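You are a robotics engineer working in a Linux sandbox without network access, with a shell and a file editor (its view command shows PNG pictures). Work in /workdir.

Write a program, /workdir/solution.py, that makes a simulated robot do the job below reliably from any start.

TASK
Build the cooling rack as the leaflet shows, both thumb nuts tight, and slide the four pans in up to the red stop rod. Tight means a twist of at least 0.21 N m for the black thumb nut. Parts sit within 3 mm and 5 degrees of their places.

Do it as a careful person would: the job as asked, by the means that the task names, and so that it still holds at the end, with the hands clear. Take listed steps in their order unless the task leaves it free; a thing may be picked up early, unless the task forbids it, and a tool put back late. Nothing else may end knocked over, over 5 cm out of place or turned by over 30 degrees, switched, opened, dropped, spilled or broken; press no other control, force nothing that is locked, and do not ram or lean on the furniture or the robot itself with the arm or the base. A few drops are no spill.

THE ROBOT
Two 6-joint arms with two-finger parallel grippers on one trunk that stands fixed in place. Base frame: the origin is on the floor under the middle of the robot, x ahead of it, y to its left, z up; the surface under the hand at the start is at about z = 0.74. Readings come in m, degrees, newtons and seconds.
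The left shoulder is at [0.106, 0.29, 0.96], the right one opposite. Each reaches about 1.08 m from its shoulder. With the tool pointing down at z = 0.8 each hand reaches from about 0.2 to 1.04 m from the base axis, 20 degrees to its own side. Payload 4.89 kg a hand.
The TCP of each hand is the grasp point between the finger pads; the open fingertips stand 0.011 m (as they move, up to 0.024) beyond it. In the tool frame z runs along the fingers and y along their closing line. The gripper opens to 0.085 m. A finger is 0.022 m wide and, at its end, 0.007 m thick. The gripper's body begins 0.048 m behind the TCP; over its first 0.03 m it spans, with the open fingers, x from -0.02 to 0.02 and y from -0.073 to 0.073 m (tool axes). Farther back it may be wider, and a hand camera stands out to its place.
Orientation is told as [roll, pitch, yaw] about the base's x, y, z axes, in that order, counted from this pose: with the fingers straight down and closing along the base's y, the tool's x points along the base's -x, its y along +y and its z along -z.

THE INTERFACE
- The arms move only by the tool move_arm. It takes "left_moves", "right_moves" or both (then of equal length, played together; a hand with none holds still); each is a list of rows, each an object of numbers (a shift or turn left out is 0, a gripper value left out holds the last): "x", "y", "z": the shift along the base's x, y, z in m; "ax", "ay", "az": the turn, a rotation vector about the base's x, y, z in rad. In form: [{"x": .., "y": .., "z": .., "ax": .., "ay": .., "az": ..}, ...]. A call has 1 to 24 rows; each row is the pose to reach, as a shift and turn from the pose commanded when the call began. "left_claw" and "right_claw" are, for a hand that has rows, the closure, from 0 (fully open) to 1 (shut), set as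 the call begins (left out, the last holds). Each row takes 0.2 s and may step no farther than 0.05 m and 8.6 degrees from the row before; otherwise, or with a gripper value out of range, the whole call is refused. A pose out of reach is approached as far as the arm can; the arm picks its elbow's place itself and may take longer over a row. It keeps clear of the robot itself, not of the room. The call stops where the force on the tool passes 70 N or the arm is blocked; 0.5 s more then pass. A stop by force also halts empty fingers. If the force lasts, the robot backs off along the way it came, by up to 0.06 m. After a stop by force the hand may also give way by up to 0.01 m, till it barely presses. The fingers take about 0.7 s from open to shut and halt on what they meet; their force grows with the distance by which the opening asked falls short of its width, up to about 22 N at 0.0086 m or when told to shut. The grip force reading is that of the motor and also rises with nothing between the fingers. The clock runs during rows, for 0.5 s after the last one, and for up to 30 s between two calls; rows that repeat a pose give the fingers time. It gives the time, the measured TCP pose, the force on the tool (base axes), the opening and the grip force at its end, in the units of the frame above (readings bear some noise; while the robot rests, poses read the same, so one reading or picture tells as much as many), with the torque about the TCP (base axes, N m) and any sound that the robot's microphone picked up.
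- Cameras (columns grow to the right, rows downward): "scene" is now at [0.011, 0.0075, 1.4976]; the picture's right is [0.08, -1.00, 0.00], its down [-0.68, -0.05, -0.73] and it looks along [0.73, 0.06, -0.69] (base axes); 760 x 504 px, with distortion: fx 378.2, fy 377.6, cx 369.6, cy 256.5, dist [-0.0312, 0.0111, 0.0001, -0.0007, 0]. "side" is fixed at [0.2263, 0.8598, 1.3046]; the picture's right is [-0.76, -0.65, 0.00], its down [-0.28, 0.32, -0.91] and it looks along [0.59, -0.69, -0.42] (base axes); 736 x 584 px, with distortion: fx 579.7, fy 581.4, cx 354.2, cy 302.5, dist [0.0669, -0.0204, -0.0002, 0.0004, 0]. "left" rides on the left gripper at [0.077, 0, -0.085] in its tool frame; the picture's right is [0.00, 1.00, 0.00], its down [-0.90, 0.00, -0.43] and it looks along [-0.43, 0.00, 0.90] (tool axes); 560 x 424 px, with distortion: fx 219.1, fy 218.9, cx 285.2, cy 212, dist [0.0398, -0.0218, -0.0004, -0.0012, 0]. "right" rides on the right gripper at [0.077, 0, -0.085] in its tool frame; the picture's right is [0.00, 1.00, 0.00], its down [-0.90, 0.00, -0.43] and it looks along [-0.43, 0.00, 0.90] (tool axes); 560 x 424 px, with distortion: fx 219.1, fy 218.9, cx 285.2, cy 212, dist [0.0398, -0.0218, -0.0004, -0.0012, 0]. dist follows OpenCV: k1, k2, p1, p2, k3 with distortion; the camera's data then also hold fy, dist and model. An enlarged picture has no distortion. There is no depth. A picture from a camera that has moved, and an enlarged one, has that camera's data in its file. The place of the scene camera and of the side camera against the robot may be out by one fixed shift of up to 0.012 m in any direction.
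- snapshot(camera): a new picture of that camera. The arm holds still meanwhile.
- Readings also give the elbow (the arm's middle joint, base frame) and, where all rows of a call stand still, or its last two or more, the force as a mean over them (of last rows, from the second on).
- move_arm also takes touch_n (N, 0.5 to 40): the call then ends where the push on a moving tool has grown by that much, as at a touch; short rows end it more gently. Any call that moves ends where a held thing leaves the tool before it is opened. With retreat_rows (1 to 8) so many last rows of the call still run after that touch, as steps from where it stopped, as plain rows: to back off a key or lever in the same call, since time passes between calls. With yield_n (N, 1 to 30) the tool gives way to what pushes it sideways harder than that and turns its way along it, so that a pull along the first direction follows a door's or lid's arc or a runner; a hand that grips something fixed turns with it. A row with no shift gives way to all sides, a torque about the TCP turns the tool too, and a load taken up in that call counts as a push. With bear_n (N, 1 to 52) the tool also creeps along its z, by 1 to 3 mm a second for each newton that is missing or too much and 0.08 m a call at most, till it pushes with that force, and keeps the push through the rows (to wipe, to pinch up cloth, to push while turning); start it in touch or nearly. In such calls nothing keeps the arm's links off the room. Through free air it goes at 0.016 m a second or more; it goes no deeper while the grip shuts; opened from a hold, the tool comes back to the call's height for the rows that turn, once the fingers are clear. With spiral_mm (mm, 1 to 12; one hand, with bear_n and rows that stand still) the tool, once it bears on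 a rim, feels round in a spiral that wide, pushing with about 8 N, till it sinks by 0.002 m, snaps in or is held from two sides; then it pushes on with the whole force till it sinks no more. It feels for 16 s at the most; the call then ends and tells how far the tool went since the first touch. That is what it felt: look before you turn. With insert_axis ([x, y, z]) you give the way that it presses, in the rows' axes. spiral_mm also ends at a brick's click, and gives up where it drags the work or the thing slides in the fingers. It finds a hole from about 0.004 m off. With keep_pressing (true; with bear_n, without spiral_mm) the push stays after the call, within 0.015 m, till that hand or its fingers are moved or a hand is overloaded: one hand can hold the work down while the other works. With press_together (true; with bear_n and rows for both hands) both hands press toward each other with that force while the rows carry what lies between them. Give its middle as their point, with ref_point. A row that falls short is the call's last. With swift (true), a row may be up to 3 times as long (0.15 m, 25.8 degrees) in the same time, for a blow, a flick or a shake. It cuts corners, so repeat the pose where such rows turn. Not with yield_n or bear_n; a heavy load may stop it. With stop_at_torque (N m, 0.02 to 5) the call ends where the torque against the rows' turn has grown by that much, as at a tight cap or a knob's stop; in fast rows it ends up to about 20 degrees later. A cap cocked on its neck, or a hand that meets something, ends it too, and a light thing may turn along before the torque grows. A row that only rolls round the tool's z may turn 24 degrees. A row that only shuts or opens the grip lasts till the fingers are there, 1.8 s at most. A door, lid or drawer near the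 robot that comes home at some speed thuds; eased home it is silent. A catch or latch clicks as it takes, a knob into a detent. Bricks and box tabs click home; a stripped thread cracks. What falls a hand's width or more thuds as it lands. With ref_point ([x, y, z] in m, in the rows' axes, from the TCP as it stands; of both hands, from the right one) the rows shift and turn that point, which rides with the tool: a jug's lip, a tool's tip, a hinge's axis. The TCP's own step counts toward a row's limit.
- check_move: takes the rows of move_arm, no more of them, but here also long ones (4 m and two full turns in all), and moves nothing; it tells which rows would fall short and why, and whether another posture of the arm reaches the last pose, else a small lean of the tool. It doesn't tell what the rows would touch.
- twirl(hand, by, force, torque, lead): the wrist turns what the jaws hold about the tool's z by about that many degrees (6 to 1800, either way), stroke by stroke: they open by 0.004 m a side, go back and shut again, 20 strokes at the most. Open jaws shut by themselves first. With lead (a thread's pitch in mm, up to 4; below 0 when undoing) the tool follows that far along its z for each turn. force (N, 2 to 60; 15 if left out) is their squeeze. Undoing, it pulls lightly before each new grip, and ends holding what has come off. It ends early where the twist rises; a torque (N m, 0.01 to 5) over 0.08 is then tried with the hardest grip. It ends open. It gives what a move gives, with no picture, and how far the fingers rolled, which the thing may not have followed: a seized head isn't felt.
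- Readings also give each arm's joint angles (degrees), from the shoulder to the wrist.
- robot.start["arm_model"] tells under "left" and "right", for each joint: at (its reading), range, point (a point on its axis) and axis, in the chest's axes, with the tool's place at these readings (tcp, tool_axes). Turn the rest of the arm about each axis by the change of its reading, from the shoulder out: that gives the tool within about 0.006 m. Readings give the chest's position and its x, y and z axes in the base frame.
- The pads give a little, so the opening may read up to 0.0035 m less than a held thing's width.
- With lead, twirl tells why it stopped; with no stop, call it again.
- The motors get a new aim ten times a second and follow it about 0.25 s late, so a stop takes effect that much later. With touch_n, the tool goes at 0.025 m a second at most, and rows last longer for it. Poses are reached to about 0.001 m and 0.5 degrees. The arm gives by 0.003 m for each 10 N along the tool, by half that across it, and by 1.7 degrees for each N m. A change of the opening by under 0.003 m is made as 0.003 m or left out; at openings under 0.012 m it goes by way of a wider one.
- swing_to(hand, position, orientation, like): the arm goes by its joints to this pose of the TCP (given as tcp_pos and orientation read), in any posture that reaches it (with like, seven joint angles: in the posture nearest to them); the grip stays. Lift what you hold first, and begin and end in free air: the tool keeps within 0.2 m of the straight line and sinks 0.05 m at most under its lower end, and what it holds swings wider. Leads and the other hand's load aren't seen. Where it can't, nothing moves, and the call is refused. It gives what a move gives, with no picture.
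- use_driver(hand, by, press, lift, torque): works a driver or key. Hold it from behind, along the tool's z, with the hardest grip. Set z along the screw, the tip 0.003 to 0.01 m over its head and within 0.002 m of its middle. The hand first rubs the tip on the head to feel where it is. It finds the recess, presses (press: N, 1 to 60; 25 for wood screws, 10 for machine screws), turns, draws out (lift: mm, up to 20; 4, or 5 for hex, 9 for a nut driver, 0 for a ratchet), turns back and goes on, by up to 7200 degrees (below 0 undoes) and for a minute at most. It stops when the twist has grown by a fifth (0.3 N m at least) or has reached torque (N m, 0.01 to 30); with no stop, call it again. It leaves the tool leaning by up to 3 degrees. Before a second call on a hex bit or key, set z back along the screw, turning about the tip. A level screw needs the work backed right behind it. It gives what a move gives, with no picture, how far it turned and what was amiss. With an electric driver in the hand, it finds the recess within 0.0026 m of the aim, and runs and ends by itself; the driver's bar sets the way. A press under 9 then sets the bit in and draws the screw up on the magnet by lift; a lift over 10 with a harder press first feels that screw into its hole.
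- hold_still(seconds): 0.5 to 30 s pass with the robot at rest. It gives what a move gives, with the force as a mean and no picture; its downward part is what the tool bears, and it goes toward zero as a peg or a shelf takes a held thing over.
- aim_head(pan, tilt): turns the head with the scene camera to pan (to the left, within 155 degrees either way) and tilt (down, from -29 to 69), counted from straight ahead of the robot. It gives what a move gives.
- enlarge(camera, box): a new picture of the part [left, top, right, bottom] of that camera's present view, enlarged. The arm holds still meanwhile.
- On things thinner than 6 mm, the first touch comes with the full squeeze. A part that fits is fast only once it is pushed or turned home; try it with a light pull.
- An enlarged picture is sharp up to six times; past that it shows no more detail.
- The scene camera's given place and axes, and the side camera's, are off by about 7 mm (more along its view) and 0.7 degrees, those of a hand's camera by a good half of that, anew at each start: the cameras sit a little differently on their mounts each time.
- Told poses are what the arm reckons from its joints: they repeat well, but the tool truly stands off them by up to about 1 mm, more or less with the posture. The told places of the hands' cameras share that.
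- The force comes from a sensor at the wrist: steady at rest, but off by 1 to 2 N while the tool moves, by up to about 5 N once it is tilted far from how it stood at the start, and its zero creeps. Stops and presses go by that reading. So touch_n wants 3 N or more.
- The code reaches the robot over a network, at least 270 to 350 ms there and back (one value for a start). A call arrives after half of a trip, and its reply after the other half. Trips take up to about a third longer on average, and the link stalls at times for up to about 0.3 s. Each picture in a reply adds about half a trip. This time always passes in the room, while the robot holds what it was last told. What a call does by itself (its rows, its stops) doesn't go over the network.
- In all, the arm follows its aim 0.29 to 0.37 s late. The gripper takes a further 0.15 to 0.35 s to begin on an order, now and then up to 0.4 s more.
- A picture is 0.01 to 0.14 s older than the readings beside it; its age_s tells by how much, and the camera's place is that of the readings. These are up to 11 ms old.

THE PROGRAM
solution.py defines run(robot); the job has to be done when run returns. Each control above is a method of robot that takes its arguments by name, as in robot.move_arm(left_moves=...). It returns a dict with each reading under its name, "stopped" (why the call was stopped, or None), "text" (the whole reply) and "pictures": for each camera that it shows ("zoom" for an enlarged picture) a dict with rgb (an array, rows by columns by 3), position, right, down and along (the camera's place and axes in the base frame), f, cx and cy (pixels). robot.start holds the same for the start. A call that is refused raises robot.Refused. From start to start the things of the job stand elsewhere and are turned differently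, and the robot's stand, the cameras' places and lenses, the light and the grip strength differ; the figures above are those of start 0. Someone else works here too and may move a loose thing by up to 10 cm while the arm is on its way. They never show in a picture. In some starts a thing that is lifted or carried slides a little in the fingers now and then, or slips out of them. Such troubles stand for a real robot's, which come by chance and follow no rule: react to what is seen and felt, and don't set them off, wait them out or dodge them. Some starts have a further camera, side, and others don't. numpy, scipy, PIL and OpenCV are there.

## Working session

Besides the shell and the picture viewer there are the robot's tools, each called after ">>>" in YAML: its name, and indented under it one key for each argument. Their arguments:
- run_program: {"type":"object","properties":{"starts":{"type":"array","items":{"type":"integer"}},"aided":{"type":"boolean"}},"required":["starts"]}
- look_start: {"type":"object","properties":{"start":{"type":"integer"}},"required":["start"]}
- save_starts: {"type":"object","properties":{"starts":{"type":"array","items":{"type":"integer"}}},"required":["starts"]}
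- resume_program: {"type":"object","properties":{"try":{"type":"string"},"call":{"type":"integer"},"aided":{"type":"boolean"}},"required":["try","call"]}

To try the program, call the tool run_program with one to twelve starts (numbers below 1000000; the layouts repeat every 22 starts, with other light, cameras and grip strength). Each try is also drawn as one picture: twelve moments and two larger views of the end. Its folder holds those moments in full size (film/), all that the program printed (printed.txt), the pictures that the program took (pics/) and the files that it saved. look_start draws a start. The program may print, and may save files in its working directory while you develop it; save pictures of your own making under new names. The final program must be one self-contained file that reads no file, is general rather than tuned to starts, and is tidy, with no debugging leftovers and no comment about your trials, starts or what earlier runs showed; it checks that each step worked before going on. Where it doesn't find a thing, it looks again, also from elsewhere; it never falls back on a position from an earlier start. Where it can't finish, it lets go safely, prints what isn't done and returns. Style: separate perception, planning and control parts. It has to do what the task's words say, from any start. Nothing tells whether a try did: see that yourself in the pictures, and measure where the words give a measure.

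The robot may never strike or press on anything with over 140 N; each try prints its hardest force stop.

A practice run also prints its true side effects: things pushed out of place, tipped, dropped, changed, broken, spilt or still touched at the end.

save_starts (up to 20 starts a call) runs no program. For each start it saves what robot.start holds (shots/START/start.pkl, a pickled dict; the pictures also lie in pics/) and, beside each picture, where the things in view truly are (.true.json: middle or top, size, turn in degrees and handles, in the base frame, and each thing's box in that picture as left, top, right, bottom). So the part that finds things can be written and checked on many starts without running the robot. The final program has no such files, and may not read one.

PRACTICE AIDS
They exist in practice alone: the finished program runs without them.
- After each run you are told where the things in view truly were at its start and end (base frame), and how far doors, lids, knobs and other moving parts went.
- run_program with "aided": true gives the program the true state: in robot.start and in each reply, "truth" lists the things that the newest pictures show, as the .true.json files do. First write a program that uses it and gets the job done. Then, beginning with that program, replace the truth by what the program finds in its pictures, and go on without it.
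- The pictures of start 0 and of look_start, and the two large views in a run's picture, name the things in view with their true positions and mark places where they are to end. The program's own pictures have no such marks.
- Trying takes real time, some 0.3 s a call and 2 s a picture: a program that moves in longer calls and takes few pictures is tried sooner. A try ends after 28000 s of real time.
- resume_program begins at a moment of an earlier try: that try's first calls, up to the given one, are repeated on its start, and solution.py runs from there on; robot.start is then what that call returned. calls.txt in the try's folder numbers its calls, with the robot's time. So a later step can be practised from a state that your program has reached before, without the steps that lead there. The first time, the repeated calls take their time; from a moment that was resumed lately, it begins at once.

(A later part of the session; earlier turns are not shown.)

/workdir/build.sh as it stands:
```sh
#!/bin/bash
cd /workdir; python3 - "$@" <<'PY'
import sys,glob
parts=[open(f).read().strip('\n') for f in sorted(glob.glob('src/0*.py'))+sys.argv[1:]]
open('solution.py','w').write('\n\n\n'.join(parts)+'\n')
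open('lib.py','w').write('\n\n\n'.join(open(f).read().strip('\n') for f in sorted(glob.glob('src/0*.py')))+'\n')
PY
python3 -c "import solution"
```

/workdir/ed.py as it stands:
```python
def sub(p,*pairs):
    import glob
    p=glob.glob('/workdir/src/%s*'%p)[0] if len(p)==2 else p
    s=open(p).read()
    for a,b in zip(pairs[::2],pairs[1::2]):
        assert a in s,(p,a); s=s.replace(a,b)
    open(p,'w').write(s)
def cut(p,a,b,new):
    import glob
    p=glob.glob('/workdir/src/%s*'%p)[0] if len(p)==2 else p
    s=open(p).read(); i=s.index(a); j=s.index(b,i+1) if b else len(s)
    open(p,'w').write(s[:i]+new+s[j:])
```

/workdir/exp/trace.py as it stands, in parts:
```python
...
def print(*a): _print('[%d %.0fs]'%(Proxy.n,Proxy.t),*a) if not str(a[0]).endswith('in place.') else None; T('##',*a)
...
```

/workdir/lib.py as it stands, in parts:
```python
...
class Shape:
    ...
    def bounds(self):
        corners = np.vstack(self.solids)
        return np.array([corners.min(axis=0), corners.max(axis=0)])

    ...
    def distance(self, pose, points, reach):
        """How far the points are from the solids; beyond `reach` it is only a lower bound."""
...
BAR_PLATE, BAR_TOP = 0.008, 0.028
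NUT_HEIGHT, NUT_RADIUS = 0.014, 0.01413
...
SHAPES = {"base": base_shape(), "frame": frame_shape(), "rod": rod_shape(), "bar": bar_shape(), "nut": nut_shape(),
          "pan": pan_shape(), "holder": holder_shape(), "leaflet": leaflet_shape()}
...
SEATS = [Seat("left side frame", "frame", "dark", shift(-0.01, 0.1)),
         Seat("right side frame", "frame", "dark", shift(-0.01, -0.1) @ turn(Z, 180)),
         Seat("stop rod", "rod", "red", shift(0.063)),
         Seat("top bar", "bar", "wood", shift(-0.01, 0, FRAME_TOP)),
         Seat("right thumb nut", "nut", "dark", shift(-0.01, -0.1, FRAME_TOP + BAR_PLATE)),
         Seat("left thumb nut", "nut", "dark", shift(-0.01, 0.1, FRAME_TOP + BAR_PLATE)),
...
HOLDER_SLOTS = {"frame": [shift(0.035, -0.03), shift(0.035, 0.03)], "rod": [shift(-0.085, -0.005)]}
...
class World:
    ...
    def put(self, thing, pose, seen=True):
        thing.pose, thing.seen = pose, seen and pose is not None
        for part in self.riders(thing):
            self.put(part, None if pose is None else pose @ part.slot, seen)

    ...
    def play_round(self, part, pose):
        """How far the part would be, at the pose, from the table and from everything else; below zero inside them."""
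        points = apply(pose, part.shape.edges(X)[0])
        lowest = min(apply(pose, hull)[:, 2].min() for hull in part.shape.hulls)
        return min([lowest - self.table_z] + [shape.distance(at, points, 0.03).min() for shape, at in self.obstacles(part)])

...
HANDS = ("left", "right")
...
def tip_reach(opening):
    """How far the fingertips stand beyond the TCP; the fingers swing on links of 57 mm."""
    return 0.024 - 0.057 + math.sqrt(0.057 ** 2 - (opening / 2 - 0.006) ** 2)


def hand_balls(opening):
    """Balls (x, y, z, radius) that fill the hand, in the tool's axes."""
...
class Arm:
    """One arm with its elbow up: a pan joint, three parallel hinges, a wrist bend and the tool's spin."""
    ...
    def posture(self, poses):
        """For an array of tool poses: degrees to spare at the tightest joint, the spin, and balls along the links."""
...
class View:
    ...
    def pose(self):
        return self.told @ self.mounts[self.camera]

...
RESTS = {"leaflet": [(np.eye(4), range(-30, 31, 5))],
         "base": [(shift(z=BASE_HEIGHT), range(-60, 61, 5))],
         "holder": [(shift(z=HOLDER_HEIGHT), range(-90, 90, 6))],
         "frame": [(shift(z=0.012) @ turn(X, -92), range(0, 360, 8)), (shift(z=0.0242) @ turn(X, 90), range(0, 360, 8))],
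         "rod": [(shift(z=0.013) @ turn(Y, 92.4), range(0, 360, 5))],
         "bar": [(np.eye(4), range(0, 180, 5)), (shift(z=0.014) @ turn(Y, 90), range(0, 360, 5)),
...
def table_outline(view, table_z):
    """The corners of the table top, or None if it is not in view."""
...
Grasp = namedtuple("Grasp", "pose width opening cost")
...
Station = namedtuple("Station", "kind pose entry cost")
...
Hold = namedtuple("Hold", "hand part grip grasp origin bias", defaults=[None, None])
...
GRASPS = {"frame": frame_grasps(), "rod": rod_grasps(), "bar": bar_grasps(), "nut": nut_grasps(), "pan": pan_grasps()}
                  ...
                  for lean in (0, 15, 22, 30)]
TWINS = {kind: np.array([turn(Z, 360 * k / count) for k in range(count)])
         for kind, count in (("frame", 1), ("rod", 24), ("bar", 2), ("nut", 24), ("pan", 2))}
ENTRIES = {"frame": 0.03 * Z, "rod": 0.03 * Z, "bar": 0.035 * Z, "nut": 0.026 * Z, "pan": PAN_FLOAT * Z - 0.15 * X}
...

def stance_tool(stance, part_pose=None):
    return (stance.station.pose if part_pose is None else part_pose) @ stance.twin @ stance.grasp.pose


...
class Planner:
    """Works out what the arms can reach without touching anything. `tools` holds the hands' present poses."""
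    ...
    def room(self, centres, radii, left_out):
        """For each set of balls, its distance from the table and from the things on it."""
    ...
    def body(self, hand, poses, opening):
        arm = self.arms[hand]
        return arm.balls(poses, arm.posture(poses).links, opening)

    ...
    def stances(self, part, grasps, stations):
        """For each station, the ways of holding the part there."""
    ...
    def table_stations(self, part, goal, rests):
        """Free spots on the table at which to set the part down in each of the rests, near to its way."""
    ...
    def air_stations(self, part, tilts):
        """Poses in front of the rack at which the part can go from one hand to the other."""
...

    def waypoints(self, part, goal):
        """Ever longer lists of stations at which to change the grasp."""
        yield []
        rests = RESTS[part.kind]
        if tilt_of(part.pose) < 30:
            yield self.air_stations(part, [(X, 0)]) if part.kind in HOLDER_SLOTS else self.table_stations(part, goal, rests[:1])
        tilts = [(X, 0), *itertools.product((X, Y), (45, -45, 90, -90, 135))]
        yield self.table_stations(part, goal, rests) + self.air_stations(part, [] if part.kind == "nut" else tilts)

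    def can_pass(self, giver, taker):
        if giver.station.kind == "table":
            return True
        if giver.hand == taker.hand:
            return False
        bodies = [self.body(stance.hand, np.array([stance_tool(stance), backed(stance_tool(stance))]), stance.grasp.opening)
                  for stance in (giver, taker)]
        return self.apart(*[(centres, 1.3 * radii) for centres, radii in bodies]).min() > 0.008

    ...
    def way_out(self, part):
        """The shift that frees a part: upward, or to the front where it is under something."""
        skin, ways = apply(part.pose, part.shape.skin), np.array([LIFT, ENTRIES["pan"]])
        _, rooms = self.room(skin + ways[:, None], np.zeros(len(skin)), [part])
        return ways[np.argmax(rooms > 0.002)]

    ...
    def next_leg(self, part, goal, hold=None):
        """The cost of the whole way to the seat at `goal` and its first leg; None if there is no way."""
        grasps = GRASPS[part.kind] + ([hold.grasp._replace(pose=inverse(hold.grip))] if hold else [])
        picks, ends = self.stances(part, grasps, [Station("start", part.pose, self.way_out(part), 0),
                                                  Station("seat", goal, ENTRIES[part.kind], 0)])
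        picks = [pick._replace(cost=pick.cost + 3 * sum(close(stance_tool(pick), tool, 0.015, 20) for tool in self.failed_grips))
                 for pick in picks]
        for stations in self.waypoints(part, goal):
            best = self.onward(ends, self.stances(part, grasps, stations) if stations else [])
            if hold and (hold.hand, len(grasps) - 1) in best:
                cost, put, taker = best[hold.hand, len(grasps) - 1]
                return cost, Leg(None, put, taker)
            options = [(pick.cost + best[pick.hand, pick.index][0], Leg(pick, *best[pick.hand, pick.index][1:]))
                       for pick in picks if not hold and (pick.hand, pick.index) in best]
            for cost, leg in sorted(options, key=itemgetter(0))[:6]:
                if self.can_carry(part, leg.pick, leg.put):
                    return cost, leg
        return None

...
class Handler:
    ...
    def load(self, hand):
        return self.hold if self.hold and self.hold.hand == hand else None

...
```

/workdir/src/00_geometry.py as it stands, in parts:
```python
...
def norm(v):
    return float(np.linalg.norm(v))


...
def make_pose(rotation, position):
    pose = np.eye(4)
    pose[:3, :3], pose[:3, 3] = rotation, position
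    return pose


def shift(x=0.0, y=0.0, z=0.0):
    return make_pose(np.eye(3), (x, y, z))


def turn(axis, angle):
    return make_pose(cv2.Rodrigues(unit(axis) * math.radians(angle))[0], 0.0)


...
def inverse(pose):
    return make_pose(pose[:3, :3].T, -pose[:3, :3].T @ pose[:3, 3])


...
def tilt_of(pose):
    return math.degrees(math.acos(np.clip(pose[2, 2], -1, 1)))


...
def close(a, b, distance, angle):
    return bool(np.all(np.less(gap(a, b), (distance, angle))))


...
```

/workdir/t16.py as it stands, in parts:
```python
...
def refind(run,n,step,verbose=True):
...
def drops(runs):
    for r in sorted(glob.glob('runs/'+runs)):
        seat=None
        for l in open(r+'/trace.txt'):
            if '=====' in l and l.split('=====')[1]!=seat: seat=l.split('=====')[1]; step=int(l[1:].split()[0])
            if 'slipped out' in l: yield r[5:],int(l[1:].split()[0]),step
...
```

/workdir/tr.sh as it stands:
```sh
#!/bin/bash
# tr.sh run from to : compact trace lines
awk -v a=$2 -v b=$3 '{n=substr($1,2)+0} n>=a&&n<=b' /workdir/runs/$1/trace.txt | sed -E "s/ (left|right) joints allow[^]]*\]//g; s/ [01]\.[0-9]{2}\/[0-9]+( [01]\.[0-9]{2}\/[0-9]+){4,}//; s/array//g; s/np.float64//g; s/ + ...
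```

```bash
cd /workdir && cat t11.py | head -8; cat t12.py; python3 - <<'E'
from t16 import *
D={(r,n):s for r,n,s in drops('016_*')}
for run,n,seat in [('016_start15',148,4),('016_start16',109,3),('016_start14',177,5),('016_start13',140,4)]:
    w,lost,s,_=refind(run,n,D[run,n],False); st=pickle.load(open('runs/%s/v/start.pkl'%run,'rb'))
    P=Planner(w,{h:Arm(h,st) for h in HANDS},s['tools']); t=time.time(); p=lost[0]
    r=P.next_leg(p,w.base.pose@SEATS[seat].pose); print(run,r and (r[0],r[1].pick.hand,r[1].pick.index,r[1].put.station.kind),time.time()-t,w.table_outline.round(2).tolist())
    print('  picks',[(x.hand,x.index,round(x.cost,1)) for x in P.stances(p,GRASPS[p.kind],[Station('start',p.pose,P.way_out(p),0)])[0]],P.way_out(p))
E
```

```text
from dev import *
def planner(run,n):
    v,w,s=load(run,n); st=pickle.load(open(glob.glob(f'runs/{run}')[0]+'/v/start.pkl','rb'))
    return Planner(w,{h:Arm(h,st) for h in HANDS},s['tools']),v,w,s
if __name__=='__main__':
    P,v,w,s=planner('015_start2',191); t=s['tools']['right']; a=P.arms['right']; print(a.limits)
    print(a.posture(t[None])[:2],a.posture(PARKED['right'][None])[:2],P.clearance('right',t[None],.04))
    for lw in (0,1):
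from t11 import *
import sys,os
# offline: can fallen parts be planned?
kind=sys.argv[1]; rng=np.random.default_rng(int(sys.argv[3]) if len(sys.argv)>3 else 0)
def state_for(run,k):
    ns=sorted(int(os.path.basename(f)[1:-4]) for f in glob.glob(f'runs/{run}/v/s[0-9]*.pkl'))
    for n in ns:
        if len(pickle.load(open(f'runs/{run}/v/s{n}.pkl','rb'))['done'])==k:
            return next(m for m in range(n+1,n+9) if os.path.exists(f'runs/{run}/v/{m}.pkl'))
for trial in range(int(sys.argv[2])):
    run='015_start%d'%rng.choice([3,4,5,6,7,9,10]); k=int(rng.choice([i for i,s in enumerate(SEATS) if s.kind==kind])); seat=SEATS[k]
    P,v,w,s=planner(run,state_for(run,k)); part=w.spare_parts(seat)[0]; goal=w.base.pose@seat.pose; part.carrier=None; p0=part.middle
    while True:
        ri=rng.integers(len(RESTS[kind])); rest=RESTS[kind][ri][0]; a=rng.random(); spot=p0*(1-a)+a*place(goal)+rng.normal(0,.06,3)-(0.03,0,0)
        pose=flat_pose(*spot[:2],w.table_z,rng.random()*360)@shift(*-apply(rest,part.shape.bounds.mean(axis=0))[:2])@rest
        ok=[z for z in (0,.002,.0202,.0222) if P.room(apply(shift(z=z)@pose,part.shape.skin)[None],np.zeros(len(part.shape.skin)),[part])[1][0]>0]
        if ok and w.from_edge(spot)>.03: part.pose=shift(z=ok[0])@pose; break
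    out=[run[4:],seat.name[:5],ri,((part.middle-place(w.base.pose))*1000).astype(int)]; t=time.time(); hold=None
    for leg in range(5):
        plan=P.next_leg(part,goal,hold)
        if plan is None: out.append('FAIL'); break
        pick,put,taker=plan[1]; out.append('%s%d>%s'%(put.hand[0],put.index,put.station.kind))
        if put.station.kind=='seat': break
        part.pose=put.station.pose@put.twin; hold=None
        if put.station.kind=='air': part.pose=put.station.pose@taker.twin; hold=Hold(taker.hand,part,inverse(taker.grasp.pose),taker.grasp)
    print(*out,'%.0fs'%(time.time()-t),flush=True)
016_start15 None 3.122309684753418 [[0.5799999833106995, 0.5299999713897705], [0.5799999833106995, -0.7200000286102295], [1.2999999523162842, -0.7200000286102295], [1.2899999618530273, 0.5299999713897705]]
  picks [] [0.   0.   0.04]
016_start16 None 0.9053554534912109 [[0.6399999856948853, -0.7699999809265137], [1.350000023841858, -0.7799999713897705], [1.350000023841858, 0.47999998927116394], [0.6399999856948853, 0.47999998927116394]]
  picks [] [0.   0.   0.04]
016_start14 (np.float64(25.96616204300006), 'left', 9, 'table') 3.2745134830474854 [[0.5799999833106995, 0.5799999833106995], [0.5899999737739563, -0.6700000166893005], [1.2999999523162842, -0.6700000166893005], [1.2999999523162842, 0.5799999833106995]]
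  picks [('left', 9, np.float64(7.1)), ('right', 6, np.float64(1.8)), ('right', 6, np.float64(2.8)), ('right', 6, np.float64(3.3)), ('right', 6, np.float64(4.6)), ('right', 7, np.float64(2.6)), ('right', 7, np.float64(3.9)), ('right', 7, np.float64(4.4)), ('right', 7, np.float64(8.4))] [0.   0.   0.04]
016_start13 None 4.073158502578735 [[0.5899999737739563, 0.5799999833106995], [0.5899999737739563, -0.6800000071525574], [1.2999999523162842, -0.6800000071525574], [1.2899999618530273, 0.5799999833106995]]
  picks [] [0.   0.   0.04]
```

```bash
cd /workdir && python3 - <<'E'
from ed import *
sub('05','''TWINS = {kind''','''# Where a part that lies awkwardly can be pinched at need: a point inside it, the closing line and the width there.
PINCH_SPOTS = {"frame": [((x, 0, 0.179), line, 0.012) for x in (-0.025, 0.025) for line in (Y, Z)]
               + [((x, 0, 0.092), X, 0.01) for x in (-0.05, 0.05)],
               "rod": [((0, 0, z), Y, 0.012) for z in (0.03, 0.07, 0.11, 0.15)],
               "bar": [((0, y, 0.004), X, 0.028) for y in np.linspace(-0.1, 0.1, 9)]
               + [((0, y, 0.014), Z, BAR_TOP) for y in (-0.03, 0.03)]
               + [((x, y, 0.004), Z, BAR_PLATE) for x in (-0.007, 0.007) for y in (-0.07, 0.07)],
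               "nut": [((0, 0, 0.0085), Y, 2 * NUT_RADIUS), ((0.005, 0, 0.007), Z, NUT_HEIGHT)],
               "pan": []}
TWINS = {kind''','''def stance_tool(''','''def makeshift_grasps(kind):
    """Grasps at the pinch spots, from every side on which the part itself leaves room for the hand."""
    shape = SHAPES[kind]
    for point, line, width in PINCH_SPOTS[kind]:
        spot = make_pose(np.column_stack([np.roll(line, -1), line, np.roll(line, 1)]), point)
        balls, cost = hand_balls(width + 0.01), 4 + 40 * norm(point - shape.bounds.mean(axis=0))
        for swing, roll, aside in itertools.product(range(0, 360, 15), (0, 180), (-0.007, 0, 0.007)):
            pose = spot @ turn(Y, swing) @ turn(Z, roll) @ shift(aside, 0, 0.005 - tip_reach(width))
            if np.all(shape.distance(inverse(pose), balls[:, :3], np.inf) > balls[:, 3]):
                yield Grasp(pose, width, width + 0.01, cost + 100 * abs(aside))


def stance_tool(''')
cut('05','    def waypoints(','    def can_pass','''    def means(self, part, start, goal, hold):
        """Ever longer lists of grasps, and of stations at which to change from one to another."""
        grasps, rests = GRASPS[part.kind], RESTS[part.kind]
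        grasps = grasps + [hold.grasp._replace(pose=inverse(hold.grip))] if hold else grasps
        yield grasps, []
        if tilt_of(part.pose) < 30 and part.kind in HOLDER_SLOTS:
            yield grasps, self.air_stations(part, [(X, 0)])
        elif tilt_of(part.pose) < 30:
            yield grasps, self.table_stations(part, goal, rests[:1])
        tilts = [] if part.kind == "nut" else [(X, 0), *itertools.product((X, Y), (45, -45, 90, -90, 135))]
        stations = self.table_stations(part, goal, rests) + self.air_stations(part, tilts)
        yield grasps, stations
        if not hold:
            picks, = self.stances(part, list(makeshift_grasps(part.kind)), [start])
            extra = {pick.index: pick.grasp for pick in sorted(picks, key=itemgetter(0))}
            yield grasps + list(extra.values())[:24], stations

''')
cut('05','        grasps = GRASPS[part.kind] + ([hold','            best = self.onward','''        start = Station("start", part.pose, self.way_out(part), 0)
        for grasps, stations in self.means(part, start, goal, hold):
            picks, ends = self.stances(part, grasps, [start, Station("seat", goal, ENTRIES[part.kind], 0)])
            failures = [sum(close(stance_tool(pick), tool, 0.015, 20) for tool in self.failed_grips) for pick in picks]
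            picks = [pick._replace(cost=pick.cost + 3 * count) for pick, count in zip(picks, failures)]
''')
E
./build.sh exp/trace.py; cat > t17.py <<'E'
from t16 import *
def chain(P,part,goal):
    out=[];hold=None;t=time.time()
    for leg in range(6):
        plan=P.next_leg(part,goal,hold)
        if plan is None: out.append('FAIL'); break
        pick,put,taker=plan[1]; out.append('%s%d>%s(t%.0f)'%(put.hand[0],put.index,put.station.kind,tilt_of(put.station.pose)))
        if put.station.kind=='seat': break
        part.pose=put.station.pose@put.twin; hold=None
        if put.station.kind=='air': part.pose=put.station.pose@taker.twin; hold=Hold(taker.hand,part,inverse(taker.grasp.pose),taker.grasp)
    return out+['%.0fs'%(time.time()-t)]
if __name__=='__main__':
  D={(r,n):s for r,n,s in drops('016_*')}
  for run,n,seat in [('016_start15',148,4),('016_start16',109,3),('016_start14',177,5),('016_start13',140,4)]:
    w,lost,s,_=refind(run,n,D[run,n],False); st=pickle.load(open('runs/%s/v/start.pkl'%run,'rb'))
    print(run,*chain(Planner(w,{h:Arm(h,st) for h in HANDS},s['tools']),lost[0],w.base.pose@SEATS[seat].pose))
E
python3 t17.py
```

```text
016_start15 FAIL 8s
016_start16 r18>air(t135) l16>seat(t0) 8s
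016_start14 l9>table(t90) r4>seat(t0) 4s
016_start13 FAIL 9s
```

```bash
cd /workdir && python3 - <<'E'
from t17 import *
D={(r,n):s for r,n,s in drops('016_*')}
run,n='016_start15',148
w,lost,s,_=refind(run,n,D[run,n],False); st=pickle.load(open('runs/%s/v/start.pkl'%run,'rb')); P=Planner(w,{h:Arm(h,st) for h in HANDS},s['tools']); p=lost[0]
print(p.pose, w.play_round(p,p.pose))
G=list(makeshift_grasps('nut')); print(len(G))
for hand in HANDS:
    T=np.array([p.pose@tw@g.pose for g in G for tw in TWINS['nut']]); gi=np.repeat(range(len(G)),24)
    ok=P.arms[hand].posture(T).ease>10; T,gi=T[ok],gi[ok]; out=[]
    for k in set(gi):
        a,b=P.room(*P.body(hand,T[gi==k],G[k].opening),[p]); m=np.minimum(a,b); j=m.argmax(); out.append((round(m[j]*1000,1),k,G[k].width,T[gi==k][j][:3,2]))
    print(hand,sorted(out,key=itemgetter(0))[-3:])
print([(x.hand,x.index,round(x.cost,1)) for x in P.stances(p,G,[Station('start',p.pose,P.way_out(p),0)])[0]])
E
```

```text
[[ 0.   -0.99 -0.17  0.9 ]
 [-0.   -0.17  0.99 -0.25]
 [-1.   -0.   -0.    0.75]
 [ 0.    0.    0.    1.  ]] -0.00013584727664217588
288
left [(np.float64(-18.7), np.int64(58), 0.02826, array([ 0.47, -0.64, -0.61])), (np.float64(-18.7), np.int64(91), 0.02826, array([ 0.47, -0.64, -0.61])), (np.float64(-18.7), np.int64(94), 0.02826, array([ 0.47, -0.64, -0.61]))]
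right [(np.float64(-3.2), np.int64(123), 0.02826, array([-0.08,  0.49, -0.87])), (np.float64(-2.3), np.int64(30), 0.02826, array([ 0.2 ,  0.29, -0.93])), (np.float64(-2.3), np.int64(117), 0.02826, array([ 0.2 ,  0.29, -0.93]))]
[]
```

```bash
cd /workdir && ./build.sh exp/trace.py && grep -c DROPS solution.py
```

```text
0
```

>>> run_program:
  starts: [8,11,12,13,14,15,16,17,18,19,20,21]

```text
start 8: the program ran to its end; ended at 1062 s after 441 calls; force stops 0; side effects: none; picture: runs/017_start8/film.png
truly, at the start (base frame, m): side frame middle [0.833, 0.399, 0.857], turned -90.0 degrees; side frame middle [0.834, 0.339, 0.857], turned -90.0 degrees; red stop rod middle [0.714, 0.369, 0.838], turned 0.0 degrees; wooden top bar middle [0.733, -0.464, 0.754], turned 171.0 degrees; black bun pan middle [0.708, -0.292, 0.75], turned -93.0 degrees; silver bun pan middle [0.869, -0.297, 0.75], turned -83.0 degrees; black bun pan middle [0.905, 0.203, 0.75], turned -88.0 degrees; silver bun pan middle [0.7, 0.199, 0.75], turned -89.0 degrees; black thumb nut middle [0.908, -0.459, 0.747], turned -71.0 degrees; black thumb nut middle [0.742, -0.574, 0.747], turned 19.0 degrees; wooden frame holder middle [0.799, 0.37, 0.751], turned -90.0 degrees; blue rack base middle [0.87, -0.05, 0.75], turned -90.0 degrees
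truly, at the end (base frame, m): side frame middle [0.861, -0.144, 0.855], turned 90.0 degrees; side frame middle [0.859, 0.044, 0.855], turned -90.0 degrees; red stop rod middle [0.933, -0.049, 0.836], turned -48.0 degrees; wooden top bar middle [0.86, -0.051, 0.959], turned -89.0 degrees; black bun pan middle [0.86, -0.049, 0.8], turned -89.0 degrees; silver bun pan middle [0.861, -0.049, 0.914], turned -89.0 degrees; black bun pan middle [0.86, -0.048, 0.876], turned -90.0 degrees; silver bun pan middle [0.861, -0.05, 0.838], turned -90.0 degrees; black thumb nut middle [0.861, -0.15, 0.96], turned 4.0 degrees; black thumb nut middle [0.859, 0.05, 0.96], turned 62.0 degrees
[87 205s] Trying again: the rod slipped out of the fingers.
[210 488s] The right thumb nut is tight at 0.31 N m.
[315 748s] The left thumb nut is tight at 0.35 N m.
[441 1062s] The rack is built and the four pans are in.
real 1266 cpu 51

start 11: the program ran to its end; ended at 865 s after 376 calls; force stops 0; side effects: none; picture: runs/017_start11/film.png
truly, at the start (base frame, m): side frame middle [0.9, 0.517, 0.857], turned -77.0 degrees; side frame middle [0.913, 0.459, 0.857], turned -77.0 degrees; red stop rod middle [0.789, 0.463, 0.838], turned 13.0 degrees; wooden top bar middle [0.825, -0.385, 0.754], turned -5.0 degrees; black bun pan middle [0.691, -0.188, 0.75], turned 87.0 degrees; silver bun pan middle [0.895, -0.244, 0.75], turned -87.0 degrees; black bun pan middle [0.95, 0.276, 0.75], turned -59.0 degrees; silver bun pan middle [0.739, 0.288, 0.75], turned -88.0 degrees; black thumb nut middle [0.864, -0.444, 0.747], turned -179.0 degrees; black thumb nut middle [0.885, -0.497, 0.747], turned -24.0 degrees; wooden frame holder middle [0.872, 0.481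, 0.751], turned -77.0 degrees
truly, at the end (base frame, m): side frame middle [0.86, -0.094, 0.855], turned 90.0 degrees; side frame middle [0.86, 0.094, 0.855], turned -90.0 degrees; red stop rod middle [0.933, 0.0, 0.836], turned -12.0 degrees; wooden top bar middle [0.859, 0.0, 0.959], turned 90.0 degrees; black bun pan middle [0.861, 0.0, 0.8], turned 90.0 degrees; silver bun pan middle [0.861, 0.0, 0.838], turned -90.0 degrees; black bun pan middle [0.86, 0.0, 0.876], turned -90.0 degrees; silver bun pan middle [0.86, 0.0, 0.914], turned -90.0 degrees; black thumb nut middle [0.86, -0.1, 0.96], turned -59.0 degrees; black thumb nut middle [0.86, 0.1, 0.96], turned -33.0 degrees
[185 422s] The right thumb nut is tight at 0.38 N m.
[197 450s] Trying again: the nut slipped out of the fingers.
[282 635s] The left thumb nut is tight at 0.37 N m.
[376 865s] The rack is built and the four pans are in.
real 1020 cpu 51

start 12: the program ran to its end; ended at 899 s after 384 calls; force stops 0; side effects: none; picture: runs/017_start12/film.png
truly, at the start (base frame, m): side frame middle [0.87, 0.365, 0.857], turned -82.0 degrees; side frame middle [0.878, 0.305, 0.857], turned -82.0 degrees; red stop rod middle [0.755, 0.319, 0.838], turned 8.0 degrees; wooden top bar middle [0.664, -0.606, 0.754], turned 102.0 degrees; black bun pan middle [0.691, -0.4, 0.75], turned 178.0 degrees; silver bun pan middle [0.934, -0.36, 0.75], turned -127.0 degrees; black bun pan middle [0.875, 0.17, 0.75], turned 0.0 degrees; silver bun pan middle [0.693, 0.106, 0.75], turned 85.0 degrees; black thumb nut middle [0.797, -0.54, 0.747], turned 156.0 degrees; black thumb nut middle [0.762, -0.268, 0.747], turned -57.0 degrees; wooden frame holder middle [0.839, 0.331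, 0.751], turned -82.0 degrees; blue rack base middle [0.87, -0.1, 0.75], turned -90.0 degrees
truly, at the end (base frame, m): side frame middle [0.86, -0.194, 0.855], turned 90.0 degrees; side frame middle [0.86, -0.006, 0.855], turned -90.0 degrees; red stop rod middle [0.933, -0.1, 0.836], turned -44.0 degrees; wooden top bar middle [0.86, -0.1, 0.959], turned -90.0 degrees; black bun pan middle [0.862, -0.1, 0.8], turned -90.0 degrees; silver bun pan middle [0.862, -0.1, 0.914], turned -90.0 degrees; black bun pan middle [0.861, -0.1, 0.876], turned 90.0 degrees; silver bun pan middle [0.861, -0.1, 0.838], turned 90.0 degrees; black thumb nut middle [0.86, 0.0, 0.96], turned -133.0 degrees; black thumb nut middle [0.86, -0.2, 0.96], turned 16.0 degrees
[191 434s] The right thumb nut is tight at 0.34 N m.
[314 723s] The left thumb nut is tight at 0.38 N m.
[384 899s] The rack is built and the four pans are in.
real 1131 cpu 45

start 13: the program ran to its end; ended at 1033 s after 421 calls; force stops 0; side effects: none; picture: runs/017_start13/film.png
truly, at the start (base frame, m): side frame middle [0.798, 0.435, 0.857], turned -89.0 degrees; side frame middle [0.799, 0.375, 0.857], turned -89.0 degrees; red stop rod middle [0.678, 0.403, 0.838], turned 1.0 degrees; wooden top bar middle [0.743, -0.432, 0.754], turned 8.0 degrees; black bun pan middle [0.676, -0.252, 0.75], turned -85.0 degrees; silver bun pan middle [0.89, -0.287, 0.75], turned -91.0 degrees; black bun pan middle [0.933, 0.202, 0.75], turned -84.0 degrees; silver bun pan middle [0.685, 0.107, 0.75], turned -76.0 degrees; black thumb nut middle [0.768, -0.555, 0.747], turned 92.0 degrees; black thumb nut middle [0.842, -0.541, 0.747], turned -1.0 degrees; wooden frame holder middle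 [0.763, 0.405, 0.751], turned -89.0 degrees
truly, at the end (base frame, m): side frame middle [0.86, -0.144, 0.855], turned 90.0 degrees; side frame middle [0.86, 0.044, 0.855], turned -90.0 degrees; red stop rod middle [0.933, -0.05, 0.836], turned -59.0 degrees; wooden top bar middle [0.86, -0.049, 0.959], turned 90.0 degrees; black bun pan middle [0.86, -0.049, 0.8], turned -89.0 degrees; silver bun pan middle [0.861, -0.049, 0.914], turned -90.0 degrees; black bun pan middle [0.861, -0.049, 0.876], turned -90.0 degrees; silver bun pan middle [0.861, -0.049, 0.838], turned -90.0 degrees; black thumb nut middle [0.86, 0.05, 0.96], turned 171.0 degrees; black thumb nut middle [0.86, -0.15, 0.96], turned 76.0 degrees
[191 437s] The right thumb nut is tight at 0.33 N m.
[203 466s] Trying again: the nut slipped out of the fingers.
[213 492s] Trying again: the fingers did not close on the nut.
[337 827s] The left thumb nut is tight at 0.36 N m.
[402 983s] Trying again: the pan slipped out of the fingers.
[421 1033s] The rack is built and the four pans are in.
real 1282 cpu 64

start 14: the program ran to its end; ended at 936 s after 390 calls; force stops 0; side effects: none; picture: runs/017_start14/film.png
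truly, at the start (base frame, m): side frame middle [0.902, 0.446, 0.857], turned -74.0 degrees; side frame middle [0.918, 0.388, 0.857], turned -74.0 degrees; red stop rod middle [0.794, 0.385, 0.838], turned 16.0 degrees; wooden top bar middle [0.918, -0.46, 0.754], turned -171.0 degrees; black bun pan middle [0.707, -0.292, 0.75], turned -87.0 degrees; silver bun pan middle [0.916, -0.276, 0.75], turned -172.0 degrees; black bun pan middle [0.915, 0.229, 0.75], turned 1.0 degrees; silver bun pan middle [0.684, 0.109, 0.75], turned -98.0 degrees; black thumb nut middle [0.735, -0.504, 0.747], turned -70.0 degrees; black thumb nut middle [0.967, -0.523, 0.747], turned 178.0 degrees; wooden frame holder middle [0.876, 0.408, 0.751], turned -74.0 degrees; blue rack base middle [0.87, -0.05, 0.75], turned -90.0 degrees
truly, at the end (base frame, m): side frame middle [0.86, -0.144, 0.855], turned 90.0 degrees; side frame middle [0.86, 0.044, 0.855], turned -90.0 degrees; red stop rod middle [0.933, -0.05, 0.837], turned -12.0 degrees; wooden top bar middle [0.86, -0.05, 0.959], turned -89.0 degrees; black bun pan middle [0.862, -0.051, 0.876], turned -90.0 degrees; silver bun pan middle [0.862, -0.049, 0.914], turned 90.0 degrees; black bun pan middle [0.861, -0.05, 0.8], turned 90.0 degrees; silver bun pan middle [0.861, -0.05, 0.838], turned -90.0 degrees; black thumb nut middle [0.86, -0.149, 0.96], turned 7.0 degrees; black thumb nut middle [0.86, 0.05, 0.96], turned -154.0 degrees
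[185 430s] The right thumb nut is tight at 0.29 N m.
[304 716s] The left thumb nut is tight at 0.37 N m.
[362 864s] Trying again: the pan no longer lies as it was seen.
[390 936s] The rack is built and the four pans are in.
real 1152 cpu 46

start 15: the program ran to its end; ended at 961 s after 397 calls; force stops 0; side effects: none; picture: runs/017_start15/film.png
truly, at the start (base frame, m): side frame middle [0.928, 0.361, 0.857], turned -96.0 degrees; side frame middle [0.922, 0.302, 0.857], turned -96.0 degrees; red stop rod middle [0.806, 0.345, 0.838], turned -6.0 degrees; wooden top bar middle [0.859, -0.543, 0.754], turned 3.0 degrees; black bun pan middle [0.686, -0.249, 0.75], turned 105.0 degrees; silver bun pan middle [0.896, -0.349, 0.75], turned -104.0 degrees; black bun pan middle [0.892, 0.148, 0.75], turned -83.0 degrees; silver bun pan middle [0.707, 0.142, 0.75], turned -86.0 degrees; black thumb nut middle [0.773, -0.465, 0.747], turned 124.0 degrees; black thumb nut middle [0.775, -0.61, 0.747], turned -172.0 degrees; blue rack base middle [0.87, -0.1, 0.75], turned -90.0 degrees
truly, at the end (base frame, m): side frame middle [0.861, -0.194, 0.855], turned 90.0 degrees; side frame middle [0.86, -0.006, 0.855], turned -90.0 degrees; red stop rod middle [0.933, -0.1, 0.836], turned -29.0 degrees; wooden top bar middle [0.86, -0.101, 0.959], turned 91.0 degrees; black bun pan middle [0.861, -0.1, 0.8], turned 90.0 degrees; silver bun pan middle [0.862, -0.1, 0.838], turned -90.0 degrees; black bun pan middle [0.861, -0.1, 0.876], turned -90.0 degrees; silver bun pan middle [0.862, -0.1, 0.914], turned -90.0 degrees; black thumb nut middle [0.86, -0.2, 0.96], turned -149.0 degrees; black thumb nut middle [0.86, 0.0, 0.96], turned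 -82.0 degrees
[61 145s] Trying again: the frame no longer lies as it was seen.
[68 159s] Trying again: the frame no longer lies as it was seen.
[75 174s] Trying again: the frame no longer lies as it was seen.
[82 189s] Trying again: the frame no longer lies as it was seen.
[89 204s] Trying again: the frame no longer lies as it was seen.
[220 513s] The right thumb nut is tight at 0.35 N m.
[321 765s] The left thumb nut is tight at 0.34 N m.
[397 960s] The rack is built and the four pans are in.
real 1214 cpu 57

start 16: the program ran to its end; ended at 973 s after 414 calls; force stops 0; side effects: none; picture: runs/017_start16/film.png
truly, at the start (base frame, m): side frame middle [0.819, 0.359, 0.857], turned -59.0 degrees; side frame middle [0.85, 0.308, 0.857], turned -59.0 degrees; red stop rod middle [0.731, 0.273, 0.838], turned 31.0 degrees; wooden top bar middle [0.787, -0.544, 0.754], turned 1.0 degrees; black bun pan middle [0.763, -0.395, 0.75], turned -95.0 degrees; silver bun pan middle [0.968, -0.418, 0.75], turned -89.0 degrees; black bun pan middle [0.983, 0.096, 0.75], turned -94.0 degrees; silver bun pan middle [0.746, 0.094, 0.75], turned -94.0 degrees; black thumb nut middle [0.794, -0.718, 0.747], turned 39.0 degrees; black thumb nut middle [0.892, -0.6, 0.747], turned 42.0 degrees; wooden frame holder middle [0.804, 0.316, 0.751], turned -59.0 degrees
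truly, at the end (base frame, m): side frame middle [0.91, -0.244, 0.855], turned 90.0 degrees; side frame middle [0.91, -0.056, 0.855], turned -90.0 degrees; red stop rod middle [0.983, -0.15, 0.836], turned -11.0 degrees; wooden top bar middle [0.909, -0.15, 0.959], turned 90.0 degrees; black bun pan middle [0.911, -0.15, 0.8], turned -90.0 degrees; silver bun pan middle [0.91, -0.15, 0.914], turned -90.0 degrees; black bun pan middle [0.911, -0.149, 0.876], turned -90.0 degrees; silver bun pan middle [0.911, -0.15, 0.838], turned -90.0 degrees; black thumb nut middle [0.91, -0.05, 0.96], turned 63.0 degrees; black thumb nut middle [0.91, -0.25, 0.96], turned 100.0 degrees
[194 455s] The right thumb nut is tight at 0.35 N m.
[328 747s] The left thumb nut is tight at 0.35 N m.
[357 820s] Trying again: the pan slipped out of the fingers.
[414 973s] The rack is built and the four pans are in.
real 1190 cpu 48

start 17: the program ran to its end; ended at 938 s after 387 calls; force stops 0; side effects: none; picture: runs/017_start17/film.png
truly, at the start (base frame, m): side frame middle [0.821, 0.391, 0.857], turned -107.0 degrees; side frame middle [0.803, 0.334, 0.857], turned -107.0 degrees; red stop rod middle [0.697, 0.398, 0.838], turned -17.0 degrees; wooden top bar middle [0.79, -0.508, 0.754], turned 21.0 degrees; black bun pan middle [0.693, -0.292, 0.75], turned -101.0 degrees; silver bun pan middle [0.893, -0.343, 0.75], turned 172.0 degrees; black bun pan middle [0.959, 0.172, 0.75], turned -1.0 degrees; silver bun pan middle [0.685, 0.172, 0.75], turned -87.0 degrees; black thumb nut middle [0.64, -0.532, 0.747], turned 78.0 degrees; black thumb nut middle [0.842, -0.607, 0.747], turned 81.0 degrees; wooden frame holder middle [0.779, 0.373,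 0.751], turned -107.0 degrees; blue rack base middle [0.87, -0.1, 0.75], turned -90.0 degrees
truly, at the end (base frame, m): side frame middle [0.86, -0.194, 0.855], turned 90.0 degrees; side frame middle [0.86, -0.006, 0.855], turned -90.0 degrees; red stop rod middle [0.933, -0.1, 0.837], turned -75.0 degrees; wooden top bar middle [0.86, -0.1, 0.959], turned 90.0 degrees; black bun pan middle [0.861, -0.1, 0.8], turned -90.0 degrees; silver bun pan middle [0.862, -0.098, 0.838], turned 90.0 degrees; black bun pan middle [0.861, -0.1, 0.876], turned 90.0 degrees; silver bun pan middle [0.862, -0.1, 0.914], turned -90.0 degrees; black thumb nut middle [0.86, -0.2, 0.96], turned -171.0 degrees; black thumb nut middle [0.86, 0.0, 0.96], turned 171.0 degrees
[206 480s] The right thumb nut is tight at 0.29 N m.
[316 747s] The left thumb nut is tight at 0.32 N m.
[387 938s] The rack is built and the four pans are in.
real 1134 cpu 43

start 18: the program ran to its end; ended at 994 s after 412 calls; force stops 0; side effects: none; picture: runs/017_start18/film.png
truly, at the start (base frame, m): side frame middle [0.888, 0.537, 0.857], turned -106.0 degrees; side frame middle [0.871, 0.48, 0.857], turned -106.0 degrees; red stop rod middle [0.764, 0.543, 0.838], turned -16.0 degrees; wooden top bar middle [0.711, -0.249, 0.754], turned -143.0 degrees; black bun pan middle [0.688, -0.026, 0.75], turned -88.0 degrees; silver bun pan middle [0.91, -0.214, 0.75], turned 95.0 degrees; black bun pan middle [1.011, 0.295, 0.75], turned -33.0 degrees; silver bun pan middle [0.694, 0.28, 0.75], turned -96.0 degrees; black thumb nut middle [0.794, -0.525, 0.747], turned 73.0 degrees; black thumb nut middle [0.865, -0.41, 0.747], turned -122.0 degrees
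truly, at the end (base frame, m): side frame middle [0.86, -0.044, 0.855], turned 90.0 degrees; side frame middle [0.86, 0.144, 0.855], turned -90.0 degrees; red stop rod middle [0.933, 0.05, 0.836], turned -59.0 degrees; wooden top bar middle [0.86, 0.05, 0.959], turned -90.0 degrees; black bun pan middle [0.861, 0.05, 0.8], turned -90.0 degrees; silver bun pan middle [0.862, 0.05, 0.914], turned 90.0 degrees; black bun pan middle [0.861, 0.051, 0.876], turned -90.0 degrees; silver bun pan middle [0.861, 0.05, 0.838], turned -90.0 degrees; black thumb nut middle [0.86, 0.15, 0.96], turned 99.0 degrees; black thumb nut middle [0.86, -0.05, 0.96], turned -68.0 degrees
[255 607s] The right thumb nut is tight at 0.35 N m.
[328 784s] The left thumb nut is tight at 0.37 N m.
[412 994s] The rack is built and the four pans are in.
real 1227 cpu 49

start 19: the program ran to its end; ended at 807 s after 349 calls; force stops 0; side effects: none; picture: runs/017_start19/film.png
truly, at the start (base frame, m): side frame middle [0.764, 0.476, 0.857], turned -91.0 degrees; side frame middle [0.763, 0.416, 0.857], turned -91.0 degrees; red stop rod middle [0.644, 0.449, 0.838], turned -1.0 degrees; wooden top bar middle [0.716, -0.462, 0.754], turned 34.0 degrees; black bun pan middle [0.702, -0.245, 0.75], turned -91.0 degrees; silver bun pan middle [0.945, -0.205, 0.75], turned 0.0 degrees; black bun pan middle [0.943, 0.266, 0.75], turned 83.0 degrees; silver bun pan middle [0.674, 0.175, 0.75], turned 91.0 degrees; black thumb nut middle [0.806, -0.219, 0.747], turned -176.0 degrees; black thumb nut middle [0.952, -0.39, 0.747], turned 37.0 degrees; wooden frame holder middle [0.729, 0.447, 0.751], turned -91.0 degrees; blue rack base middle [0.87, 0.0, 0.75], turned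 -90.0 degrees
truly, at the end (base frame, m): side frame middle [0.86, -0.094, 0.855], turned 90.0 degrees; side frame middle [0.86, 0.094, 0.855], turned -90.0 degrees; red stop rod middle [0.933, 0.0, 0.836], turned -73.0 degrees; wooden top bar middle [0.86, 0.0, 0.959], turned 91.0 degrees; black bun pan middle [0.861, 0.0, 0.8], turned -90.0 degrees; silver bun pan middle [0.861, 0.001, 0.914], turned -90.0 degrees; black bun pan middle [0.861, 0.0, 0.876], turned 90.0 degrees; silver bun pan middle [0.862, 0.0, 0.838], turned 90.0 degrees; black thumb nut middle [0.86, -0.1, 0.96], turned -121.0 degrees; black thumb nut middle [0.86, 0.1, 0.96], turned 51.0 degrees
[205 447s] The right thumb nut is tight at 0.36 N m.
[278 623s] The left thumb nut is tight at 0.34 N m.
[349 807s] The rack is built and the four pans are in.
real 972 cpu 44

start 20: the program ran to its end; ended at 1085 s after 460 calls; force stops 0; side effects: none; picture: runs/017_start20/film.png
truly, at the start (base frame, m): side frame middle [0.889, 0.43, 0.857], turned -120.0 degrees; side frame middle [0.859, 0.378, 0.857], turned -120.0 degrees; red stop rod middle [0.771, 0.465, 0.838], turned -30.0 degrees; wooden top bar middle [0.792, -0.458, 0.754], turned 172.0 degrees; black bun pan middle [0.69, -0.201, 0.75], turned -90.0 degrees; silver bun pan middle [0.933, -0.3, 0.75], turned -92.0 degrees; black bun pan middle [0.897, 0.199, 0.75], turned 169.0 degrees; silver bun pan middle [0.692, 0.168, 0.75], turned -98.0 degrees; black thumb nut middle [0.802, -0.633, 0.747], turned 24.0 degrees; black thumb nut middle [0.795, -0.566, 0.747], turned -112.0 degrees; blue rack base middle [0.87, -0.05, 0.75], turned -90.0 degrees
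truly, at the end (base frame, m): side frame middle [0.86, -0.144, 0.855], turned 90.0 degrees; side frame middle [0.86, 0.044, 0.855], turned -90.0 degrees; red stop rod middle [0.933, -0.05, 0.836], turned -58.0 degrees; wooden top bar middle [0.86, -0.05, 0.959], turned -90.0 degrees; black bun pan middle [0.861, -0.05, 0.8], turned -90.0 degrees; silver bun pan middle [0.862, -0.05, 0.914], turned -90.0 degrees; black bun pan middle [0.862, -0.05, 0.876], turned -90.0 degrees; silver bun pan middle [0.862, -0.05, 0.838], turned -90.0 degrees; black thumb nut middle [0.86, 0.05, 0.96], turned 65.0 degrees; black thumb nut middle [0.86, -0.15, 0.96], turned -52.0 degrees
[115 264s] Trying again: the bar slipped out of the fingers.
[146 334s] Trying again: the nut slipped out of the fingers.
[220 505s] The right thumb nut is tight at 0.36 N m.
[373 860s] The left thumb nut is tight at 0.38 N m.
[441 1035s] Trying again: the pan slipped out of the fingers.
[460 1085s] The rack is built and the four pans are in.
real 1343 cpu 56

start 21: the program ran to its end; ended at 1123 s after 505 calls; force stops 0; side effects: none; picture: runs/017_start21/film.png
truly, at the start (base frame, m): side frame middle [0.932, 0.46, 0.857], turned -91.0 degrees; side frame middle [0.931, 0.4, 0.857], turned -91.0 degrees; red stop rod middle [0.811, 0.434, 0.838], turned -1.0 degrees; wooden top bar middle [0.895, -0.51, 0.754], turned -177.0 degrees; black bun pan middle [0.729, -0.305, 0.75], turned 9.0 degrees; silver bun pan middle [0.94, -0.344, 0.75], turned 101.0 degrees; black bun pan middle [0.966, 0.194, 0.75], turned -10.0 degrees; silver bun pan middle [0.69, 0.096, 0.75], turned -94.0 degrees; black thumb nut middle [0.916, -0.598, 0.747], turned 25.0 degrees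; black thumb nut middle [0.829, -0.592, 0.747], turned -163.0 degrees; wooden frame holder middle [0.896, 0.432, 0.751], turned -91.0 degrees; blue rack base middle [0.87, -0.05, 0.75], turned -90.0 degrees
truly, at the end (base frame, m): side frame middle [0.86, -0.144, 0.855], turned 90.0 degrees; side frame middle [0.859, 0.044, 0.855], turned -90.0 degrees; red stop rod middle [0.933, -0.05, 0.836], turned -26.0 degrees; wooden top bar middle [0.859, -0.049, 0.959], turned -90.0 degrees; black bun pan middle [0.86, -0.049, 0.8], turned 90.0 degrees; silver bun pan middle [0.86, -0.051, 0.914], turned 90.0 degrees; black bun pan middle [0.86, -0.05, 0.876], turned -90.0 degrees; silver bun pan middle [0.86, -0.05, 0.838], turned -90.0 degrees; black thumb nut middle [0.859, 0.05, 0.96], turned 53.0 degrees; black thumb nut middle [0.86, -0.15, 0.96], turned -80.0 degrees
[209 453s] The right thumb nut is tight at 0.37 N m.
[238 511s] Trying again: the nut sits 2.6 mm off its place.
[376 811s] The left thumb nut is tight at 0.37 N m.
[447 981s] Trying again: the pan no longer lies as it was seen.
[505 1123s] The rack is built and the four pans are in.
real 1355 cpu 57
```

```bash
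cd /workdir && mkdir -p keep && cp -r src keep/src017
for x in "8 87" "11 197" "13 203" "13 402" "16 357" "20 115" "20 146" "20 441"; do set -- $x; echo "== $x"; ./tr.sh 017_start$1 $(($2-4)) $(($2+6)) 'mv|fit_fallen' 200 | sed -E 's/F \[.*\] w/w/' | awk 'NR<=2||/fit_fallen/' | cut -c1-170; done
```

```text
== 8 87
[83 195s] mv l 6 [0.7152 0.3697 0.9502] [0.5 -45.0 28.6] w 0.0115 39.8
[84 198s] mv l 13 [0.7143 0.0155 0.9504] [-0.2 -45.3 -7.8] w 0.0115 39.8
[91 211s] fit_fallen (rod 4 ([848 -43 765]) tilt 90 merit 0.92)
== 11 197
[194 442s] mv r 6 [0.8781 -0.4948 0.8033] [0.1 -29.7 -15.2] w 0.0276 38.7
[195 446s] mv r 20 [0.7314 -0.2766 0.803] [0.2 -29.7 -0.7] w 0.0 30.9 stopped in row 15: the held thing left the tool; the commanded pose is now the measured one
[201 454s] fit_fallen (nut 20 ([ 738 -335 746]) tilt 0 merit 0.79)
== 13 203
[200 457s] mv r 6 [0.7651 -0.5538 0.8022] [0.2 -21.8 -14.5] w 0.026 21.6
[201 462s] mv r 17 [0.7373 -0.0905 0.8021] [0.0 -22.0 16.1] w 0.0 16.4 stopped in row 17: the held thing left the tool; the commanded pose is now the measured one
[207 470s] fit_fallen (nut 20 ([714 -76 746]) tilt 180 merit 0.80)
== 13 402
[399 978s] mv r 6 [0.8229 -0.2849 0.8032] [-22.9 0.1 89.4] w 0.0036 18.2
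[400 979s] mv r 23 [0.7342 -0.2848 0.8035] [-23.3 0.1 89.4] w 0.0 16.8 stopped in row 4: the held thing left the tool; the commanded pose is now the measured one
[406 987s] fit_fallen (pan 8 ([ 883 -287 750]) tilt 0 merit 0.90)
== 16 357
[354 814s] mv r 6 [0.6786 0.0996 0.8036] [-22.8 -0.1 85.8] w 0.0036 27.3
[355 816s] mv r 10 [0.6867 -0.044 0.8384] [-22.5 -0.1 88.2] w 0.0 25.4 stopped in row 6: the held thing left the tool; the commanded pose is now the measured one
[361 825s] fit_fallen (pan 6 ([746 12 750]) tilt 0 merit 0.89)
== 20 115
[111 257s] mv r 1 [0.7805 -0.4572 0.7757] [0.1 -30.3 -7.7] w 0.0159 35.4
[113 260s] mv r 6 [0.7805 -0.4565 0.8073] [0.1 -30.2 -7.7] w 0.0 29.3 stopped in row 6: the held thing left the tool; the commanded pose is now the measured one
[119 267s] fit_fallen (bar 5 ([ 792 -457 753]) tilt 0 merit 0.89)
== 20 146
[143 327s] mv r 6 [0.7942 -0.5665 0.8019] [0.2 -15.0 -13.9] w 0.0278 35.8
[144 330s] mv r 14 [0.8401 -0.3267 0.8169] [-0.1 -15.0 25.9] w 0.0 28.5 stopped in row 12: the held thing left the tool; the commanded pose is now the measured on
[150 338s] fit_fallen (nut 20 ([ 828 -385 746]) tilt 0 merit 0.78)
== 20 441
[438 1029s] mv r 6 [0.8657 -0.2966 0.8044] [-22.6 -0.2 87.4] w 0.0037 31.6
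[439 1031s] mv r 13 [0.6956 -0.2962 0.8041] [-22.9 -0.3 87.4] w 0.0 29.0 stopped in row 7: the held thing left the tool; the commanded pose is now the measured one
[445 1039s] fit_fallen (pan 7 ([ 846 -300 749]) tilt 0 merit 0.91)
```

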